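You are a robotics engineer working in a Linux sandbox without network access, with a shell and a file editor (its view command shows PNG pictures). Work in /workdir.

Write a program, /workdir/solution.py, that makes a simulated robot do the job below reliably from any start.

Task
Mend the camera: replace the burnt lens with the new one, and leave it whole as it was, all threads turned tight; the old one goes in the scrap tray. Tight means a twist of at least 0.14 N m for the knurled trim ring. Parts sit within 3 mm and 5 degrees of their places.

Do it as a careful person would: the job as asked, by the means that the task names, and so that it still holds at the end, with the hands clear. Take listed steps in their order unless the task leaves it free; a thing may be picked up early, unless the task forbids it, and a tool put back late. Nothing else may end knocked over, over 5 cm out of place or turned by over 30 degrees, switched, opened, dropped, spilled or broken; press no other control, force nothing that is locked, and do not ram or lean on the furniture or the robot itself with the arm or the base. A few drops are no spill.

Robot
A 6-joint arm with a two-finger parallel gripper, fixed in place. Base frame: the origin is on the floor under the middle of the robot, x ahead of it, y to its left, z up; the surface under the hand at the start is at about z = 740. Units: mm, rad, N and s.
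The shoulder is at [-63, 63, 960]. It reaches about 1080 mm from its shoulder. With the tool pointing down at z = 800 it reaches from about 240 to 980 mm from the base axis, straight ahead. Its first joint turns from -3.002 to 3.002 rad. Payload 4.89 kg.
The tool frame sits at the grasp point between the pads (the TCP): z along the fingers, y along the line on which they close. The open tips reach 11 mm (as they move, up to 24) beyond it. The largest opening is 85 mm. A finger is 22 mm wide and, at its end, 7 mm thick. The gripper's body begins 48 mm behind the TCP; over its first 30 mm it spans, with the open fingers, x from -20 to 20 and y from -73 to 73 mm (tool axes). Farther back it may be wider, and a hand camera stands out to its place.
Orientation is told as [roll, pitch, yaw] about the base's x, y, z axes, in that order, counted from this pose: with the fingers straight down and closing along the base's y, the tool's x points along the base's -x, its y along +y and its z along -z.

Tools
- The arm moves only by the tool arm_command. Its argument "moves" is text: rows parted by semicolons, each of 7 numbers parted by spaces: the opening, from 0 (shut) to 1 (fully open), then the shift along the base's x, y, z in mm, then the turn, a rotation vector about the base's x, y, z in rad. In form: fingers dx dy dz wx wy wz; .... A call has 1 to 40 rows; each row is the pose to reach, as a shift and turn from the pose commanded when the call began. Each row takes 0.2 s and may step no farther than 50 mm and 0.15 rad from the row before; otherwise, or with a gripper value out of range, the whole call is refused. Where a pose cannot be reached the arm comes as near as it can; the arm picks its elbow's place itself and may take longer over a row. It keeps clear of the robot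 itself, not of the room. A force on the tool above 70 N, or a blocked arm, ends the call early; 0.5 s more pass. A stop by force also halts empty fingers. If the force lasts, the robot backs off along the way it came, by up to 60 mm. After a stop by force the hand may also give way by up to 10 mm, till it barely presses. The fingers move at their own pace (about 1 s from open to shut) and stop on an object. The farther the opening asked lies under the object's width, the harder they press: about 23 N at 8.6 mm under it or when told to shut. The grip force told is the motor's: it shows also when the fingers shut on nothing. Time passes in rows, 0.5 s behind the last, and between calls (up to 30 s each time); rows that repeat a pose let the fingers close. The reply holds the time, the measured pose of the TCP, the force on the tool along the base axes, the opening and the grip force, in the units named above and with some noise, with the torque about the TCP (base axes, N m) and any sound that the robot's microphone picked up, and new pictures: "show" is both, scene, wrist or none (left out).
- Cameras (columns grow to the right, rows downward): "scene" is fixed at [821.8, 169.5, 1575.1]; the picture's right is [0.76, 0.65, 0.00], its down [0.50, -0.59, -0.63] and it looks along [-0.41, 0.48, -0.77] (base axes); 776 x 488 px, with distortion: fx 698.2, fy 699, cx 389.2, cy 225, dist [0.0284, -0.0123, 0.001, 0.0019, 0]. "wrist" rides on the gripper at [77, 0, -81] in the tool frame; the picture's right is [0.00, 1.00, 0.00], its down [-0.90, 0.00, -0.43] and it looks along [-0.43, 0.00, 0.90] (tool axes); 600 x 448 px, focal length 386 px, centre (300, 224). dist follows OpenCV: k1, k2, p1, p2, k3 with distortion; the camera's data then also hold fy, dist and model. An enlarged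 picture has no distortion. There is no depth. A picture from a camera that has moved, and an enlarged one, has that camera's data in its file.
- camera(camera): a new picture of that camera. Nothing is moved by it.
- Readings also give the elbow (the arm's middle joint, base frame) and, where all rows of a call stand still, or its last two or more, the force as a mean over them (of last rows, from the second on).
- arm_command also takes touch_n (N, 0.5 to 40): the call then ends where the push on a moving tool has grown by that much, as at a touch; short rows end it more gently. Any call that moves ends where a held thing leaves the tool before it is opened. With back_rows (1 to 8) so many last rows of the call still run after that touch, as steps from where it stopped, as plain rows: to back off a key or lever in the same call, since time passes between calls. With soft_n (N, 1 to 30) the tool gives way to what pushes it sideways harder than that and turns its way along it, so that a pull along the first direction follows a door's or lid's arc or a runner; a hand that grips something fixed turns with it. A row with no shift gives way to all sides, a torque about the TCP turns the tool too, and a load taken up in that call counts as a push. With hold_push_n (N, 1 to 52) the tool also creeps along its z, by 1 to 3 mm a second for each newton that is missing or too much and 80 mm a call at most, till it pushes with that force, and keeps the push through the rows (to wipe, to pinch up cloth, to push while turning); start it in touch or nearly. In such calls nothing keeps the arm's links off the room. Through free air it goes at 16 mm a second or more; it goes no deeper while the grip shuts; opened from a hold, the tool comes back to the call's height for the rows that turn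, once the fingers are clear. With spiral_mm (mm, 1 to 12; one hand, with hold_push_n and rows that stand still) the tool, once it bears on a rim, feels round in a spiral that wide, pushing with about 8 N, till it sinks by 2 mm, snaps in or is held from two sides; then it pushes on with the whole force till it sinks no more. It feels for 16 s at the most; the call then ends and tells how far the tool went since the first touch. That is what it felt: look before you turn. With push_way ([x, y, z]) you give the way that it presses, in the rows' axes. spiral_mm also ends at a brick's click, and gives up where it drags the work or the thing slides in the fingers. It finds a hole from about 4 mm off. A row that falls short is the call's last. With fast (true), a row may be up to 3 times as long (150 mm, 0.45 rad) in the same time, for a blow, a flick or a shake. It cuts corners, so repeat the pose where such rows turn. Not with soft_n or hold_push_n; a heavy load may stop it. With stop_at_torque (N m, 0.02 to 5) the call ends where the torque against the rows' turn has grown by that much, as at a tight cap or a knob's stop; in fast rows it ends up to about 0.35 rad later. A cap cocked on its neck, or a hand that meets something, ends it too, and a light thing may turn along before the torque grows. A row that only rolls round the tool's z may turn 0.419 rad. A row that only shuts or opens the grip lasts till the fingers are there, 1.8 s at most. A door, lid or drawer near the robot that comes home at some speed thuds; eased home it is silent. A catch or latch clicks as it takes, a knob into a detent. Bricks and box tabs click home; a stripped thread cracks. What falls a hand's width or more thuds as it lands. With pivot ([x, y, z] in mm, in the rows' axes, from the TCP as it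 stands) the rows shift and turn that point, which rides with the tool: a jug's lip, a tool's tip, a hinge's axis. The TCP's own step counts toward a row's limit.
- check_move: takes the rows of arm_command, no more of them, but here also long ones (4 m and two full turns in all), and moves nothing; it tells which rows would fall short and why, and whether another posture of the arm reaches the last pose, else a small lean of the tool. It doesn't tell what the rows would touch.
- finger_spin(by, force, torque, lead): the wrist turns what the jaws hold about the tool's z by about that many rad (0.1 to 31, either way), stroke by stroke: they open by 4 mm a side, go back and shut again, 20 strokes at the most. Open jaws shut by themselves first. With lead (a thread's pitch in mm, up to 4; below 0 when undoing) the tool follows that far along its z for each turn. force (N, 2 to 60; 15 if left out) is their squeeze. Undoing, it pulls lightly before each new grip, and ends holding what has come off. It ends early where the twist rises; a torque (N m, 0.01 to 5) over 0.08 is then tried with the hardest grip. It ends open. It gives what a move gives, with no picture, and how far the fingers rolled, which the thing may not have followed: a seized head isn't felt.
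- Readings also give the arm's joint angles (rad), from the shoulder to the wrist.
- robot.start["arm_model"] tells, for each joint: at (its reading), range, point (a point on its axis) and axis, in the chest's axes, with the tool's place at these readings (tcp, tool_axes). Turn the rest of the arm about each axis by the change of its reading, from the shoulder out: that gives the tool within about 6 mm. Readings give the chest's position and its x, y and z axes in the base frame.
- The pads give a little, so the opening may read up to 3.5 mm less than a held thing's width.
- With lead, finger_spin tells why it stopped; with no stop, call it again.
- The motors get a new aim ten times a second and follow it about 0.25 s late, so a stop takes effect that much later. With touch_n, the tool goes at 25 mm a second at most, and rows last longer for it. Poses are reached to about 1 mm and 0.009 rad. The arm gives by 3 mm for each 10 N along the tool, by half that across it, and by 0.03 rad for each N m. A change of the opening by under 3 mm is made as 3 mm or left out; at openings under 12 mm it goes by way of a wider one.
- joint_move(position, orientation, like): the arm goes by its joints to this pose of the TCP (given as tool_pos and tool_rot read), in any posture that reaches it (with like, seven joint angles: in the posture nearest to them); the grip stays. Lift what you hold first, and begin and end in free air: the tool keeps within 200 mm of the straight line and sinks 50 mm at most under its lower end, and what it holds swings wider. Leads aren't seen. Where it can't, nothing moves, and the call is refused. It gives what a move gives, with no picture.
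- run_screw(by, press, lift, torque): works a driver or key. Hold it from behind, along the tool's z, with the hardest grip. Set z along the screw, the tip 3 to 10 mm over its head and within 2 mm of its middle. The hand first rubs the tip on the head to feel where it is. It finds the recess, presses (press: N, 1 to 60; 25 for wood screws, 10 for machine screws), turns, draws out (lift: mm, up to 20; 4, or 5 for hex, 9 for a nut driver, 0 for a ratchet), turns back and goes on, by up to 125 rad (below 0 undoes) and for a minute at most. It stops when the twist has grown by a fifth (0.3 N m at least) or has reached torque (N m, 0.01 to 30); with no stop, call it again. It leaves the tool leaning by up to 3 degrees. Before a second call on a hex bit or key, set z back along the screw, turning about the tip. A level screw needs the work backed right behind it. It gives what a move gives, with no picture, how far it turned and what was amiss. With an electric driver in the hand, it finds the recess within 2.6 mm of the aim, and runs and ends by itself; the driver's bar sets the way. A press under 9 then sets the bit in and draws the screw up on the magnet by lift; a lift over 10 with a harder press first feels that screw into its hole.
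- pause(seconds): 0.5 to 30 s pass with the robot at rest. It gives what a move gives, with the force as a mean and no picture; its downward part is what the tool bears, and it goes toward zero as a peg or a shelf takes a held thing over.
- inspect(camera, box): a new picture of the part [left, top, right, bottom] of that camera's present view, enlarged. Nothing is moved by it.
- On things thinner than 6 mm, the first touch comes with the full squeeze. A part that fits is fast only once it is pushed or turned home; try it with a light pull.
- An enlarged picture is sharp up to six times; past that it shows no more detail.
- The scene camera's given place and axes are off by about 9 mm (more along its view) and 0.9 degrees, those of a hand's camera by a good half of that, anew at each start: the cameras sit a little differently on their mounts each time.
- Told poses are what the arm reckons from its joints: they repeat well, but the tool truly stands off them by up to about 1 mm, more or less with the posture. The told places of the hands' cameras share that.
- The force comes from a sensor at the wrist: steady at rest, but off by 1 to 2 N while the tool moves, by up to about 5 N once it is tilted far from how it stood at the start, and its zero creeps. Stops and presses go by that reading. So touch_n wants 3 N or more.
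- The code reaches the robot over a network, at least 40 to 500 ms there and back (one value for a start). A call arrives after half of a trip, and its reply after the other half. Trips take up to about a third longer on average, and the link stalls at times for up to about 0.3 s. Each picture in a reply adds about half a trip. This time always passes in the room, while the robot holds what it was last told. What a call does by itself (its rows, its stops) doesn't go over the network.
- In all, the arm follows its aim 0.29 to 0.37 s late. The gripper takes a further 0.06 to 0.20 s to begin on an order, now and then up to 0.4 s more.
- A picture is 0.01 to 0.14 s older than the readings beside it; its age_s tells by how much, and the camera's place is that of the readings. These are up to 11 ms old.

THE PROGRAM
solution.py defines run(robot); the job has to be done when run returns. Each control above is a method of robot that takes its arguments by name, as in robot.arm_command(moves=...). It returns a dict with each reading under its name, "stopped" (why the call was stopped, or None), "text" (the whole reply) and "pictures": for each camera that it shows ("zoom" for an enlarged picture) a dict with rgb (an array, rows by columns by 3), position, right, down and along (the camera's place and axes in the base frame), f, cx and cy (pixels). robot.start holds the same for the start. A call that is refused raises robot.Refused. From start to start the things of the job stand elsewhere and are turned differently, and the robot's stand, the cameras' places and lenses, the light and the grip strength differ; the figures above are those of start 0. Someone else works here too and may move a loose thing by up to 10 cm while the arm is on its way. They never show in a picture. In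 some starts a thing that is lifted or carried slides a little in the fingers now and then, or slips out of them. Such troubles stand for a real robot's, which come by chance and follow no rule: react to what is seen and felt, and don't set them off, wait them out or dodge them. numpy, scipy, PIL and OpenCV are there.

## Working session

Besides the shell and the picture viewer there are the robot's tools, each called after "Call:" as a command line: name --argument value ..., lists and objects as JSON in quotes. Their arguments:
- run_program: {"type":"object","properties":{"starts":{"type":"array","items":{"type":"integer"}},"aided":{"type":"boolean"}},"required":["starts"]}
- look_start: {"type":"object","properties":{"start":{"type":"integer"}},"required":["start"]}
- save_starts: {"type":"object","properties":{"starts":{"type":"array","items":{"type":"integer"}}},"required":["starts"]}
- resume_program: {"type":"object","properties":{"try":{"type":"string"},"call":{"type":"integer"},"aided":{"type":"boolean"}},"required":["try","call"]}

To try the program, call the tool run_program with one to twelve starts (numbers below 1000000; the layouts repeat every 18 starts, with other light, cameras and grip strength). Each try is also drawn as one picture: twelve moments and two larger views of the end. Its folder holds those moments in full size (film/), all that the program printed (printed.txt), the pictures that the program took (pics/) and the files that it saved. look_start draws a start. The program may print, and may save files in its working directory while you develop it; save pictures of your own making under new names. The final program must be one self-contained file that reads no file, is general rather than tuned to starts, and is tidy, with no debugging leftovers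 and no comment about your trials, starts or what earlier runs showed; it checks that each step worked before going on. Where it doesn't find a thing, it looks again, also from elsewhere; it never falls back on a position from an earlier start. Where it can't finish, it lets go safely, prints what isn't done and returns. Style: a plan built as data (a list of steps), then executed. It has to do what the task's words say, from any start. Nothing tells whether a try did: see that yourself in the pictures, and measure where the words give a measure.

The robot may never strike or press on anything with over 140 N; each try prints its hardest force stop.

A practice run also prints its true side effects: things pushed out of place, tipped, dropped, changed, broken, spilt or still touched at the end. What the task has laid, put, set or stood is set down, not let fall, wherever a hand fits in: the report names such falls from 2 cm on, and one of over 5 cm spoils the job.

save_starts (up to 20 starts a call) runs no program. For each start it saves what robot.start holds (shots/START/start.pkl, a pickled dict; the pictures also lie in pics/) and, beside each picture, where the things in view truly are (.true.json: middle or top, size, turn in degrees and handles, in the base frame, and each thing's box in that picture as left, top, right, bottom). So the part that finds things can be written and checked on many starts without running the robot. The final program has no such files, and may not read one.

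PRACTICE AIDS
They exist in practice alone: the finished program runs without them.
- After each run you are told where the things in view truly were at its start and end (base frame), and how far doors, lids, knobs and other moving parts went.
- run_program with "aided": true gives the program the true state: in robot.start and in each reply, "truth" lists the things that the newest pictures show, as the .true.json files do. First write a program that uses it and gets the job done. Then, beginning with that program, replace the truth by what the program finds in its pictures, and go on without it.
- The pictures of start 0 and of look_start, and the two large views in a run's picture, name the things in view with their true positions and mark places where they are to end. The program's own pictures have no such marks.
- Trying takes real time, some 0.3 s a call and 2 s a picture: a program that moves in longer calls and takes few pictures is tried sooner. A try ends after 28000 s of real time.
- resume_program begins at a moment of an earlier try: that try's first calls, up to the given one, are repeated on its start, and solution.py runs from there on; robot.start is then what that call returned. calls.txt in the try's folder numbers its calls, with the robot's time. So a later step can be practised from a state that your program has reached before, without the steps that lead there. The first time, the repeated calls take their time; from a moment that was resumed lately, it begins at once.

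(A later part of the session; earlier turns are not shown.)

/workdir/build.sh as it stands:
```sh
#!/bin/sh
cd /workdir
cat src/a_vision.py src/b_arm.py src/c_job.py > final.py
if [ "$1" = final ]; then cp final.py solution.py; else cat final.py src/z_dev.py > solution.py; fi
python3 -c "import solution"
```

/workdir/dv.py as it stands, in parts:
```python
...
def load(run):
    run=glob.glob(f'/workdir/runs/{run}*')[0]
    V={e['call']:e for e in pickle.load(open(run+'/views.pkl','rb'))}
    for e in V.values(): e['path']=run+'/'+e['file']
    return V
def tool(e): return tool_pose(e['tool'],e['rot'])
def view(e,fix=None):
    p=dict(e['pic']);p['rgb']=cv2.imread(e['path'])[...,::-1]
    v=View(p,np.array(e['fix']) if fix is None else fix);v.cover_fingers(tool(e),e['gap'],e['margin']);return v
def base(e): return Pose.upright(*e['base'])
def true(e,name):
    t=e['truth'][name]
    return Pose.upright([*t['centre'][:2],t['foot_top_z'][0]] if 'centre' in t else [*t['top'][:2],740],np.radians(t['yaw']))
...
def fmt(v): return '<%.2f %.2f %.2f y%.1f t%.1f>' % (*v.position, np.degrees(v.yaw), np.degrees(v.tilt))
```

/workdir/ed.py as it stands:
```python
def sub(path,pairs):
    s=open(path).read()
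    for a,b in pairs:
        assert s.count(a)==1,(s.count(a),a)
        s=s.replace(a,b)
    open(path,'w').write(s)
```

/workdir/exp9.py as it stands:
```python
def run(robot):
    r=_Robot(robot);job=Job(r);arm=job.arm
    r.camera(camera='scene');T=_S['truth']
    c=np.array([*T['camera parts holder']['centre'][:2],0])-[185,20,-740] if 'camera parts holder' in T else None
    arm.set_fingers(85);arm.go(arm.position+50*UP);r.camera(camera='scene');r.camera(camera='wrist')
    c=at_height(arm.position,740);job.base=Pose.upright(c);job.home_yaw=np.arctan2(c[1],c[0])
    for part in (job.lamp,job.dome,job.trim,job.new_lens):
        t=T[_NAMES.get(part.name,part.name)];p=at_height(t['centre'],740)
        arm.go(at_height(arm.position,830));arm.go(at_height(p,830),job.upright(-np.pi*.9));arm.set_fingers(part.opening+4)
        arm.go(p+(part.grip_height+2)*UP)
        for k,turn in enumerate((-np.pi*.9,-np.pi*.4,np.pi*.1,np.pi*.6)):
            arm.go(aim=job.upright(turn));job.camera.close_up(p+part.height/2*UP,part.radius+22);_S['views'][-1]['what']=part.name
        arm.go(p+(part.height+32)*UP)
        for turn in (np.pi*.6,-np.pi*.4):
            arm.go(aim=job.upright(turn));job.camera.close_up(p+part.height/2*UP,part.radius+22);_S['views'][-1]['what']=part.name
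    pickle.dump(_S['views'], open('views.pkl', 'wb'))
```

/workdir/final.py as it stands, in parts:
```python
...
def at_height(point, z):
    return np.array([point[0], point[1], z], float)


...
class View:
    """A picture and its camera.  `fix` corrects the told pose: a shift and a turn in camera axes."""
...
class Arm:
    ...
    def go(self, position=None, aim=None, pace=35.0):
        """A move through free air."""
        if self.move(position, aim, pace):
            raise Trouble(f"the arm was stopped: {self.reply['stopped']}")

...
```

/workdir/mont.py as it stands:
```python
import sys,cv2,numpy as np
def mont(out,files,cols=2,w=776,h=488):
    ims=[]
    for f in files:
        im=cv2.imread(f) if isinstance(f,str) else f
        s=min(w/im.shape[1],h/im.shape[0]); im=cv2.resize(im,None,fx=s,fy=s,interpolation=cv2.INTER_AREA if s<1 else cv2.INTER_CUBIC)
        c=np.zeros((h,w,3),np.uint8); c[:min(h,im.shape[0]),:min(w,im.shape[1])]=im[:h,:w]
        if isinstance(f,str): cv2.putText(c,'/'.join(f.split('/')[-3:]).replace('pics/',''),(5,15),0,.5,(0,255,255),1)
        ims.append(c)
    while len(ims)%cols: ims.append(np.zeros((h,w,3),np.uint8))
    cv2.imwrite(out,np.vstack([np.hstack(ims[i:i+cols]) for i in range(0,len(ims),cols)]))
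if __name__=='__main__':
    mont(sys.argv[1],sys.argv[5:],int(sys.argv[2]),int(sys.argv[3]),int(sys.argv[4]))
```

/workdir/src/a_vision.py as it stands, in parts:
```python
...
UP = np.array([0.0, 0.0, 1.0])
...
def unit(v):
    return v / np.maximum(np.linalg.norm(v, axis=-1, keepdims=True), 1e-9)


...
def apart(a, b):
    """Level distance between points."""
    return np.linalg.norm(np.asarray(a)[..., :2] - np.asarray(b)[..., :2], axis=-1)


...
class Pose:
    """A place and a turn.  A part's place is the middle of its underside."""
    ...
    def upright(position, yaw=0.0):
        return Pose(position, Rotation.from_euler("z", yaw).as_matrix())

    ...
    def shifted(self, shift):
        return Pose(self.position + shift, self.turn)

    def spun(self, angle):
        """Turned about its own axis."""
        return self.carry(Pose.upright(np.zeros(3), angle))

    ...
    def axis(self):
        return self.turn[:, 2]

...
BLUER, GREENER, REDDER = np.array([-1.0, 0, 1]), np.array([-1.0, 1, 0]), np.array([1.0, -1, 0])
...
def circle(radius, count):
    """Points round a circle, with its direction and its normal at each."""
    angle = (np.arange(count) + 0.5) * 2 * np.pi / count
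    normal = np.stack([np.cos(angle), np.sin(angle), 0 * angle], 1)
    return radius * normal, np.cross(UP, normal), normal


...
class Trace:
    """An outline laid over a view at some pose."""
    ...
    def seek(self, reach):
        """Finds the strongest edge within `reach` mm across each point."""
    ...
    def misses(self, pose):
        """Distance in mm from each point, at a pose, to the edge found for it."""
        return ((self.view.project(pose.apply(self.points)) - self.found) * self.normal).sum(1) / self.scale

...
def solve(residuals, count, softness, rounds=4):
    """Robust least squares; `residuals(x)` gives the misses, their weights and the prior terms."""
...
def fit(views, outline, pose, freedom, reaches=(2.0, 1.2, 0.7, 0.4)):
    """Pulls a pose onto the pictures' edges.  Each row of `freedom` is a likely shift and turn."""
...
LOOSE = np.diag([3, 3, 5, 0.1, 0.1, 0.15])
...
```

Call:
resume_program --try "013_start2" --call 173 --aided true

```text
start 2: the program crashed; ended at 338 s after 0 calls; force stops 0; side effects: none; picture: runs/016_start2/film.png
truly, at the start (base frame, mm): new lens middle [490.0, 611.0, 752.0], turned -134.0 degrees; lamp ring middle [510.0, 710.0, 776.0], turned 0.0 degrees; clear dome middle [510.0, 710.0, 792.0], turned 0.0 degrees; knurled trim ring middle [510.0, 710.0, 774.0], turned 0.0 degrees; burnt lens middle [510.0, 710.0, 778.0], turned 0.0 degrees; wdc scrap top [373.0, 632.0, 744.0], turned 163.0 degrees; scrap tray middle [373.0, 632.0, 753.0], turned 163.0 degrees
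truly, at the end (base frame, mm): new lens middle [441.0, 532.0, 752.0], turned -130.0 degrees; lamp ring middle [510.0, 485.0, 744.0], turned 0.0 degrees; clear dome middle [382.0, 783.0, 760.0], turned -1.0 degrees; knurled trim ring middle [573.0, 557.0, 747.0], turned -1.0 degrees; burnt lens middle [372.0, 632.0, 756.0], turned 0.0 degrees; wdc scrap top [373.0, 632.0, 744.0], turned 163.0 degrees; scrap tray middle [373.0, 632.0, 753.0], turned 163.0 degrees; camera parts holder middle [695.0, 730.0, 743.0], turned 0.0 degrees; leaflet middle [569.0, 976.0, 873.0], turned -1.0 degrees; switch plate middle [160.0, 720.0, 756.0], turned 0.0 degrees; plate holder middle [160.0, 720.0, 747.0], turned 0.0 degrees; volume knob middle [160.0, 795.0, 753.0], turned 0.0 degrees
Traceback (most recent call last):
  File "solution.py", line 1291, in run
    r=_Robot(robot);job=Job(r);arm=job.arm
                        ~~~^^^
  File "solution.py", line 1274, in _i
    def _i(self, robot): _init(self, robot); _S['job'] = self
                         ~~~~~^^^^^^^^^^^^^
  File "solution.py", line 737, in __init__
    self.camera = WristCamera(self.arm)
                  ~~~~~~~~~~~^^^^^^^^^^
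  File "solution.py", line 588, in __init__
    self.blank = View(arm.robot.start["pictures"]["wrist"])
                      ~~~~~~~~~~~~~~~~~~~~~~~~~~~^^^^^^^^^
KeyError: 'wrist'
```

```bash
cd /workdir && python3 - <<'E'
from ed import sub
sub('src/b_arm.py',[('View(arm.robot.start["pictures"]["wrist"])','View(arm.robot.camera(camera="wrist")["pictures"]["wrist"])')])
sub('exp9.py',[("    c=np.array([*T['camera parts holder']['centre'][:2],0])-[185,20,-740] if 'camera parts holder' in T else None\n",""),
("    c=at_height(arm.position,740);job.base","    c=at_height(arm.position,740);arm.go(arm.position+[-90,-150,80]);r.camera(camera='wrist');arm.go(arm.position+[-100,0,0]);r.camera(camera='wrist');job.base")])
E
./build.sh; cat final.py src/z_dev.py exp9.py > solution.py
```

```text
(no output)
```

Call:
resume_program --try "012_start14" --call 161 --aided true

```text
start 14: the program ran to its end; ended at 468 s after 83 calls; force stops 0; side effects: none; picture: runs/017_start14/film.png
truly, at the start (base frame, mm): new lens middle [456.0, 645.0, 752.0], turned -51.0 degrees; lamp ring middle [560.0, 760.0, 776.0], turned 0.0 degrees; clear dome middle [560.0, 760.0, 792.0], turned 0.0 degrees; knurled trim ring middle [560.0, 760.0, 774.0], turned 0.0 degrees; burnt lens middle [560.0, 760.0, 778.0], turned 0.0 degrees; wdc scrap top [390.0, 810.0, 744.0], turned 0.0 degrees
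truly, at the end (base frame, mm): new lens middle [456.0, 645.0, 752.0], turned -51.0 degrees; lamp ring middle [380.0, 687.0, 744.0], turned 0.0 degrees; knurled trim ring middle [557.0, 634.0, 747.0], turned -1.0 degrees; burnt lens middle [385.0, 817.0, 756.0], turned 0.0 degrees; wdc scrap top [390.0, 810.0, 744.0], turned 0.0 degrees; scrap tray middle [390.0, 810.0, 753.0], turned 0.0 degrees; keypad board middle [210.0, 690.0, 764.0], turned 0.0 degrees; switch plate middle [210.0, 770.0, 756.0], turned 0.0 degrees; plate holder middle [210.0, 770.0, 747.0], turned 0.0 degrees; volume knob middle [210.0, 845.0, 753.0], turned 0.0 degrees; camera parts holder middle [745.0, 780.0, 743.0], turned 0.0 degrees; leaflet middle [475.0, 1032.0, 873.0], turned 5.0 degrees; keypad case middle [30.0, 750.0, 750.0], turned 0.0 degrees
```

Call:
resume_program --try "013_start3" --call 164 --aided true

```text
start 3: the program ran to its end; ended at 475 s after 83 calls; force stops 0; side effects: none; picture: runs/018_start3/film.png
truly, at the start (base frame, mm): new lens middle [723.0, 554.0, 752.0], turned -93.0 degrees; lamp ring middle [660.0, 660.0, 776.0], turned 0.0 degrees; clear dome middle [660.0, 660.0, 792.0], turned 0.0 degrees; knurled trim ring middle [660.0, 660.0, 774.0], turned 0.0 degrees; burnt lens middle [660.0, 660.0, 778.0], turned 0.0 degrees; wdc scrap top [567.0, 510.0, 744.0], turned -9.0 degrees
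truly, at the end (base frame, mm): new lens middle [723.0, 554.0, 752.0], turned -93.0 degrees; lamp ring middle [552.0, 753.0, 744.0], turned 45.0 degrees; clear dome middle [715.0, 466.0, 760.0], turned 0.0 degrees; knurled trim ring middle [504.0, 666.0, 747.0], turned 15.0 degrees; burnt lens middle [567.0, 511.0, 756.0], turned 0.0 degrees; wdc scrap top [567.0, 510.0, 744.0], turned -9.0 degrees; scrap tray middle [567.0, 510.0, 753.0], turned -9.0 degrees; camera parts holder middle [845.0, 680.0, 743.0], turned 0.0 degrees; leaflet middle [727.0, 933.0, 873.0], turned 3.0 degrees; keypad board middle [310.0, 590.0, 764.0], turned 0.0 degrees; switch plate middle [310.0, 670.0, 756.0], turned 0.0 degrees; plate holder middle [310.0, 670.0, 747.0], turned 0.0 degrees
```

Call:
resume_program --try "013_start2" --call 173 --aided true

```text
start 2: the program ran to its end; ended at 475 s after 83 calls; force stops 0; side effects: none; picture: runs/019_start2/film.png
truly, at the start (base frame, mm): new lens middle [490.0, 611.0, 752.0], turned -134.0 degrees; lamp ring middle [510.0, 710.0, 776.0], turned 0.0 degrees; clear dome middle [510.0, 710.0, 792.0], turned 0.0 degrees; knurled trim ring middle [510.0, 710.0, 774.0], turned 0.0 degrees; burnt lens middle [510.0, 710.0, 778.0], turned 0.0 degrees; wdc scrap top [373.0, 632.0, 744.0], turned 163.0 degrees; scrap tray middle [373.0, 632.0, 753.0], turned 163.0 degrees
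truly, at the end (base frame, mm): new lens middle [441.0, 532.0, 752.0], turned -130.0 degrees; lamp ring middle [510.0, 485.0, 744.0], turned 0.0 degrees; clear dome middle [382.0, 783.0, 760.0], turned -1.0 degrees; knurled trim ring middle [573.0, 557.0, 747.0], turned -1.0 degrees; burnt lens middle [372.0, 632.0, 756.0], turned 0.0 degrees; wdc scrap top [373.0, 632.0, 744.0], turned 163.0 degrees; scrap tray middle [373.0, 632.0, 753.0], turned 163.0 degrees; keypad board middle [160.0, 640.0, 764.0], turned 0.0 degrees; camera parts holder middle [695.0, 730.0, 743.0], turned 0.0 degrees; switch plate middle [160.0, 720.0, 756.0], turned 0.0 degrees; plate holder middle [160.0, 720.0, 747.0], turned 0.0 degrees; volume knob middle [160.0, 795.0, 753.0], turned 0.0 degrees
```

```bash
cd /workdir && ls runs && cat > t_bias.py <<'E'
from dv import *
O={'lamp ring':(lamp_outline,15),'dome':(dome_outline,0),'trim ring':(trim_outline,4),'new lens':(partial(lens_outline,board_shade=GREENER),0)}
N={"trim ring": "knurled trim ring", "dome": "clear dome"}
PAIRS=(('012','017'),('013_start3','018'),('013_start2','019'))
def sets():
  for a,b in PAIRS:
    A=load(a);last=A[list(A)[-1]];fix=np.array(last['fix']);B=base(last)
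    V=load(b)
    for name,(o,ph) in O.items():
        E=[e for e in V.values() if e.get('what')==name];vs=[view(e,fix) for e in E]
        t=true(E[0],N.get(name,name));g=Pose.upright(at_height(t.position,B.position[2]),t.yaw+np.radians(ph))
        yield a,name,o,E,vs,g,B
if __name__=='__main__':
  for a,name,o,E,vs,g,B in sets():
        P,q=fit(vs,o,g,np.diag([3,3,.01,.001,.001,.15]))
        L=[];F_=[]
        for e,v in zip(E,vs):
            p,q1=fit([v],o,P,np.diag([3,3,.01,.001,.001,.15]));L.append((p.position-P.position)@tool(e).turn)
            p,q2=fit([v],o,P,LOOSE);F_.append([*(p.position-P.position)@tool(e).turn,np.degrees(p.axis@tool(e).turn[:,0])])
        print(a,name,fmt(P),round(q,2),'level',np.mean(L[:4],0).round(2)[:2],np.mean(L[4:],0).round(2)[:2],'loose',np.mean(F_[:4],0).round(2),np.mean(F_[4:],0).round(2))
E
python3 t_bias.py
```

```text
002_start1
003_start0
004_start0
005_start0
006_start0
007_start1
007_start14
008_start14
009_start14
010_start14
011_start14
012_start14
013_start10
013_start2
013_start3
013_start7
014_start14
015_start3
016_start2
017_start14
018_start3
019_start2
012 lamp ring <379.77 687.05 739.92 y15.2 t0.0> 0.77 level [ 0.3  -0.03] [ 0.18 -0.06] loose [-0.19  0.02  0.61  0.16] [-0.34 -0.04  0.74  0.07]
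012 dome <650.57 598.14 739.93 y-1.1 t0.0> 0.56 level [ 0.35 -0.03] [-0.06 -0.01] loose [-0.49 -0.01  1.26  0.68] [-0.63  0.08  1.25  0.76]
012 trim ring <557.02 633.83 739.92 y3.1 t0.0> 0.68 level [ 0.37 -0.12] [ 0.11 -0.07] loose [ 0.31 -0.11  0.06  0.01] [ 0.15 -0.06 -0.09  0.01]
012 new lens <455.82 644.20 739.94 y-51.3 t0.0> 0.9 level [-0.08  0.08] [-0.25 -0.05] loose [-0.22  0.1   0.07  0.54] [-0.43 -0.04  0.2   0.39]
013_start3 lamp ring <552.32 753.27 739.36 y60.0 t0.0> 0.85 level [0.1  0.02] [0.15 0.01] loose [-0.07 -0.    0.23  0.03] [-0.16 -0.02  0.46  0.29]
013_start3 dome <714.74 466.07 739.37 y1.9 t0.0> 0.68 level [ 0.01 -0.02] [ 0.04 -0.02] loose [-0.36 -0.15  0.47 -0.18] [ 0.2   0.05 -0.23 -0.42]
013_start3 trim ring <504.34 666.85 739.36 y19.4 t0.0> 0.87 level [0.12 0.08] [0.09 0.03] loose [ 0.3   0.08 -0.26 -0.08] [ 0.26  0.04 -0.26 -0.16]
013_start3 new lens <723.03 554.33 739.37 y-93.3 t0.0> 0.81 level [-0.14 -0.02] [-0.16 -0.18] loose [ 0.13  0.01 -0.62  0.54] [ 0.08 -0.16 -0.61  0.33]
013_start2 lamp ring <511.03 484.52 740.66 y15.4 t0.0> 0.71 level [0.08 0.16] [0.32 0.17] loose [-0.3   0.18  0.53  0.22] [-0.1   0.19  0.65  0.46]
013_start2 dome <382.50 782.72 740.67 y-0.2 t0.0> 0.55 level [0.09 0.26] [-0.09  0.38] loose [-0.61  0.26  0.95  0.46] [-0.15  0.4   0.15 -0.  ]
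013_start2 trim ring <573.59 557.04 740.66 y2.9 t0.0> 0.87 level [0.01 0.24] [0.17 0.19] loose [ 0.05  0.24 -0.06  0.13] [0.12 0.19 0.11 0.19]
013_start2 new lens <442.25 532.63 740.67 y-128.3 t0.0> 0.48 level [-0.24  0.31] [-0.44  0.3 ] loose [-0.24  0.36 -0.13  0.58] [-0.37  0.31 -0.25  0.45]
```

```bash
cd /workdir && cat > t_dims.py <<'E'
from t_bias import *
def groups(name,p):
    r=np.hypot(p[:,0],p[:,1]);rad=unit(p*[1,1,0]);G={}
    up=np.broadcast_to(UP,p.shape)
    if name=='lamp ring':
        led=(r>12)&(r<17.5);C=circle(14.5,12)[0];c=C[np.argmin(apart(p[:,None],C[None]),1)]
        G['outer r']=rad*(r>18)[:,None];G['top h']=up*((abs(p[:,2]-7.7)<.5)&~led)[:,None];G['foot h']=up*(p[:,2]<1)[:,None]
        G['bore r']=rad*(r<9)[:,None];G['led ring']=unit(c)*led[:,None];G['led r']=unit((p-c)*[1,1,0])*led[:,None]
        G['led top']=up*(led&(p[:,2]>8.5))[:,None];G['led foot']=up*(led&(p[:,2]<8.5))[:,None]
    if name=='dome':
        low=p[:,2]<3;fl=low&(r>24.5);ro=low&(r<24.5)&(r>22);bo=low&(r<22)
        G['flange near']=rad*(fl&(p[:,2]<1))[:,None];G['flange far']=rad*(fl&(p[:,2]>1))[:,None];G['root']=rad*ro[:,None];G['bore']=rad*bo[:,None]
        G['cap r']=unit(p-15.8*UP)*(~low)[:,None];G['cap h']=up*(~low)[:,None]
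    if name=='new lens':
        G['board']=(np.sign(p)*(abs(p)>11.9)*[1,1,0])*(p[:,2]<6)[:,None];G['board top']=up*(abs(p[:,2]-5)<.1)[:,None];G['board foot']=up*(abs(p[:,2])<.1)[:,None]
        G['barrel r']=rad*((p[:,2]>9)&(p[:,2]<22))[:,None];G['top r']=rad*(p[:,2]>23)[:,None];G['top h']=up*(p[:,2]>23)[:,None]
    return G
for a,name,o,E,vs,g,B in sets():
    if name=='trim ring': continue
    P,q=fit(vs,o,g,np.diag([3,3,.01,.001,.001,.15]))
    T=[]
    for v in vs:
        p,_=fit([v],o,P,np.diag([3,3,.01,.001,.001,.15]));t=Trace(v,o,p).seek(.8);t.p0=t.points.copy();t.G=groups(name,t.points);T.append(t)
    K=list(T[0].G)
    def res(x):
        m=[];pr=list(x[3:3+len(K)]*.3)
        for i,t in enumerate(T):
            t.points=t.p0+sum(t.G[k]*d for k,d in zip(K,x[3:]));e=x[3+len(K)+2*i:][:2];pr+=list(e*.5)
            m.append(t.misses(P.shifted([x[0]+e[0],x[1]+e[1],0]).spun(x[2]*.01)))
        return np.concatenate(m),np.concatenate([t.weight for t in T]),np.array(pr+[x[2]*.1])
    x=solve(res,3+len(K)+2*len(T),.15,6);m,w,_=res(x)
    print(a,name,np.median(abs(m[w>.5])).round(3),{k:round(float(d),2) for k,d in zip(K,x[3:])})
E
python3 t_dims.py
```

```text
012 lamp ring 0.047 {'outer r': -0.16, 'top h': -0.05, 'foot h': -0.5, 'bore r': 0.16, 'led ring': 0.02, 'led r': 0.08, 'led top': -0.4, 'led foot': -0.04}
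012 dome 0.092 {'flange near': -0.02, 'flange far': 0.08, 'root': 0.1, 'bore': -0.08, 'cap r': -0.01, 'cap h': -0.2}
012 new lens 0.031 {'board': -0.06, 'board top': 0.38, 'board foot': 0.11, 'barrel r': -0.03, 'top r': -0.01, 'top h': -0.15}
013_start3 lamp ring 0.036 {'outer r': -0.11, 'top h': 0.08, 'foot h': -0.33, 'bore r': 0.13, 'led ring': 0.0, 'led r': -0.02, 'led top': -0.24, 'led foot': 0.02}
013_start3 dome 0.097 {'flange near': -0.13, 'flange far': 0.15, 'root': 0.03, 'bore': -0.01, 'cap r': -0.0, 'cap h': 0.15}
013_start3 new lens 0.024 {'board': 0.0, 'board top': 0.49, 'board foot': 0.17, 'barrel r': 0.0, 'top r': -0.01, 'top h': 0.07}
013_start2 lamp ring 0.037 {'outer r': -0.15, 'top h': 0.04, 'foot h': -0.36, 'bore r': 0.1, 'led ring': -0.01, 'led r': -0.03, 'led top': -0.38, 'led foot': -0.09}
013_start2 dome 0.059 {'flange near': -0.03, 'flange far': 0.08, 'root': -0.07, 'bore': -0.0, 'cap r': -0.07, 'cap h': -0.0}
013_start2 new lens 0.037 {'board': -0.04, 'board top': 0.66, 'board foot': 0.31, 'barrel r': -0.04, 'top r': -0.04, 'top h': 0.19}
```

```bash
cd /workdir && ls && wc -l src/*.py && cat src/b_arm.py
```

```text
base.py
build.sh
data.py
dims.py
dims2.py
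dv.py
ed.py
exp1.py
exp2.py
exp3.py
exp4.py
exp5.py
exp6.py
exp7.py
exp8.py
exp9.py
final.py
fix.pkl
fix2.pkl
lg.sh
mont.py
ov.py
pics
runs
shots
solution.py
src
start0
t_bias.py
t_dims.py
t_dome.py
t_dome2.py
t_dome3.py
t_map.py
t_scene.py
vis.py
  500 src/a_vision.py
  104 src/b_arm.py
  717 src/c_job.py
  114 src/z_dev.py
 1435 total


# ---------------------------------------------------------------- the arm

class Trouble(Exception):
    """A step has not worked out and is to be tried afresh."""


class Arm:
    """Moves to poses in the base frame.  `aim` is the commanded roll, pitch and unwrapped yaw."""

    def __init__(self, robot):
        self.robot = robot
        self.opening = FULL_OPENING
        self.gripping = False
        self.note(robot.start)
        self.take_aim()

    def note(self, reply):
        self.reply, self.gap = reply, float(reply["opening"])
        self.position = np.array(reply["tool_pos"], float)
        self.tool = tool_pose(self.position, reply["tool_rot"])

    def take_aim(self):
        joints = self.reply["joint angles"]
        wound = joints[0] - joints[-1]
        self.aim = np.array(self.reply["tool_rot"], float)
        self.aim[2] = wound + wrap(self.aim[2] - wound)

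    def row(self, shift, turn):
        rotation = Rotation.from_euler("xyz", self.aim + turn) * Rotation.from_euler("xyz", self.aim).inv()
        return " ".join(f"{value:.4f}" for value in (self.opening / FULL_OPENING, *shift, *rotation.as_rotvec()))

    def move(self, position=None, aim=None, pace=35.0, touch=None):
        """Goes in a straight line, `pace` mm a row.  Tells whether something stopped the tool."""
        while True:
            shift = np.zeros(3) if position is None else position - self.position
            turn = np.zeros(3) if aim is None else aim - self.aim
            count = int(np.ceil(max(1, np.linalg.norm(shift) / pace, np.abs(turn).sum() / 0.14)))
            shares = np.arange(1, min(count, 20 if turn.any() else 38) + 1) / count
            rows = [self.row(share * shift, share * turn) for share in (*shares, shares[-1])]
            self.note(self.robot.arm_command(moves=";".join(rows), **({"touch_n": touch} if touch else {})))
            self.aim = self.aim + shares[-1] * turn
            if self.reply["stopped"] and np.abs(turn).max() > 0.01:
                self.take_aim()
            if self.gripping and self.gap < self.opening + 2:
                self.gripping = False
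                raise Trouble("the part has slipped out of the fingers")
            if self.reply["stopped"] or len(shares) == count:
                return bool(self.reply["stopped"])

    def go(self, position=None, aim=None, pace=35.0, touch=None):
        """A move through free air."""
        if self.move(position, aim, pace, touch):
            raise Trouble(f"the arm was stopped: {self.reply['stopped']}")

    def settle(self, position, tolerance):
        """Takes up the play in the joints, so that the tool stands over a point."""
        for _ in range(4):
            if apart(position, self.position) < tolerance:
                return
            self.go(at_height(position, self.position[2]))

    def lower(self, position, pace, touch, leg=100.0, back=UP):
        """Feels its way down a line, steering back to it after each leg.  Tells whether it touched."""
        distance = (self.position - position) @ back
        stops = np.linspace(distance, 0, int(np.ceil(max(1, distance / leg))) + 1)[1:]
        return any(self.move(position + left * back, pace=pace, touch=touch) for left in stops)

    def set_fingers(self, opening):
        self.opening, self.gripping = opening, False
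        self.move()

    def spin(self, **options):
        self.note(self.robot.finger_spin(**options))
        self.take_aim()
        return self.reply["stopped"] or ""

    def reaches(self, position, aim):
        reply = self.robot.check_move(moves=self.row(position - self.position, aim - self.aim))
        return "would fall short" not in reply["text"]


class WristCamera:
    """Takes views that are corrected by the calibration and leave out what the fingers hide."""

    def __init__(self, arm):
        self.arm, self.fix = arm, np.zeros(6)
        self.blank = View(arm.robot.camera(camera="wrist")["pictures"]["wrist"])
        self.mount = arm.tool.relative(self.blank.told)

    def view(self, picture, margin):
        view = View(picture, self.fix)
        view.cover_fingers(self.arm.tool, self.arm.gap, margin)
        return view

    def wide(self, margin=3.0):
        return self.view(self.arm.robot.camera(camera="wrist")["pictures"]["wrist"], margin)

    def close_up(self, point, radius, margin=0.0):
        self.blank.told = self.arm.tool.carry(self.mount)
        self.blank.correct(self.fix)
        reply = self.arm.robot.inspect(camera="wrist", box=self.blank.box(point, radius))
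        return self.view(reply["pictures"]["zoom"], margin)
```

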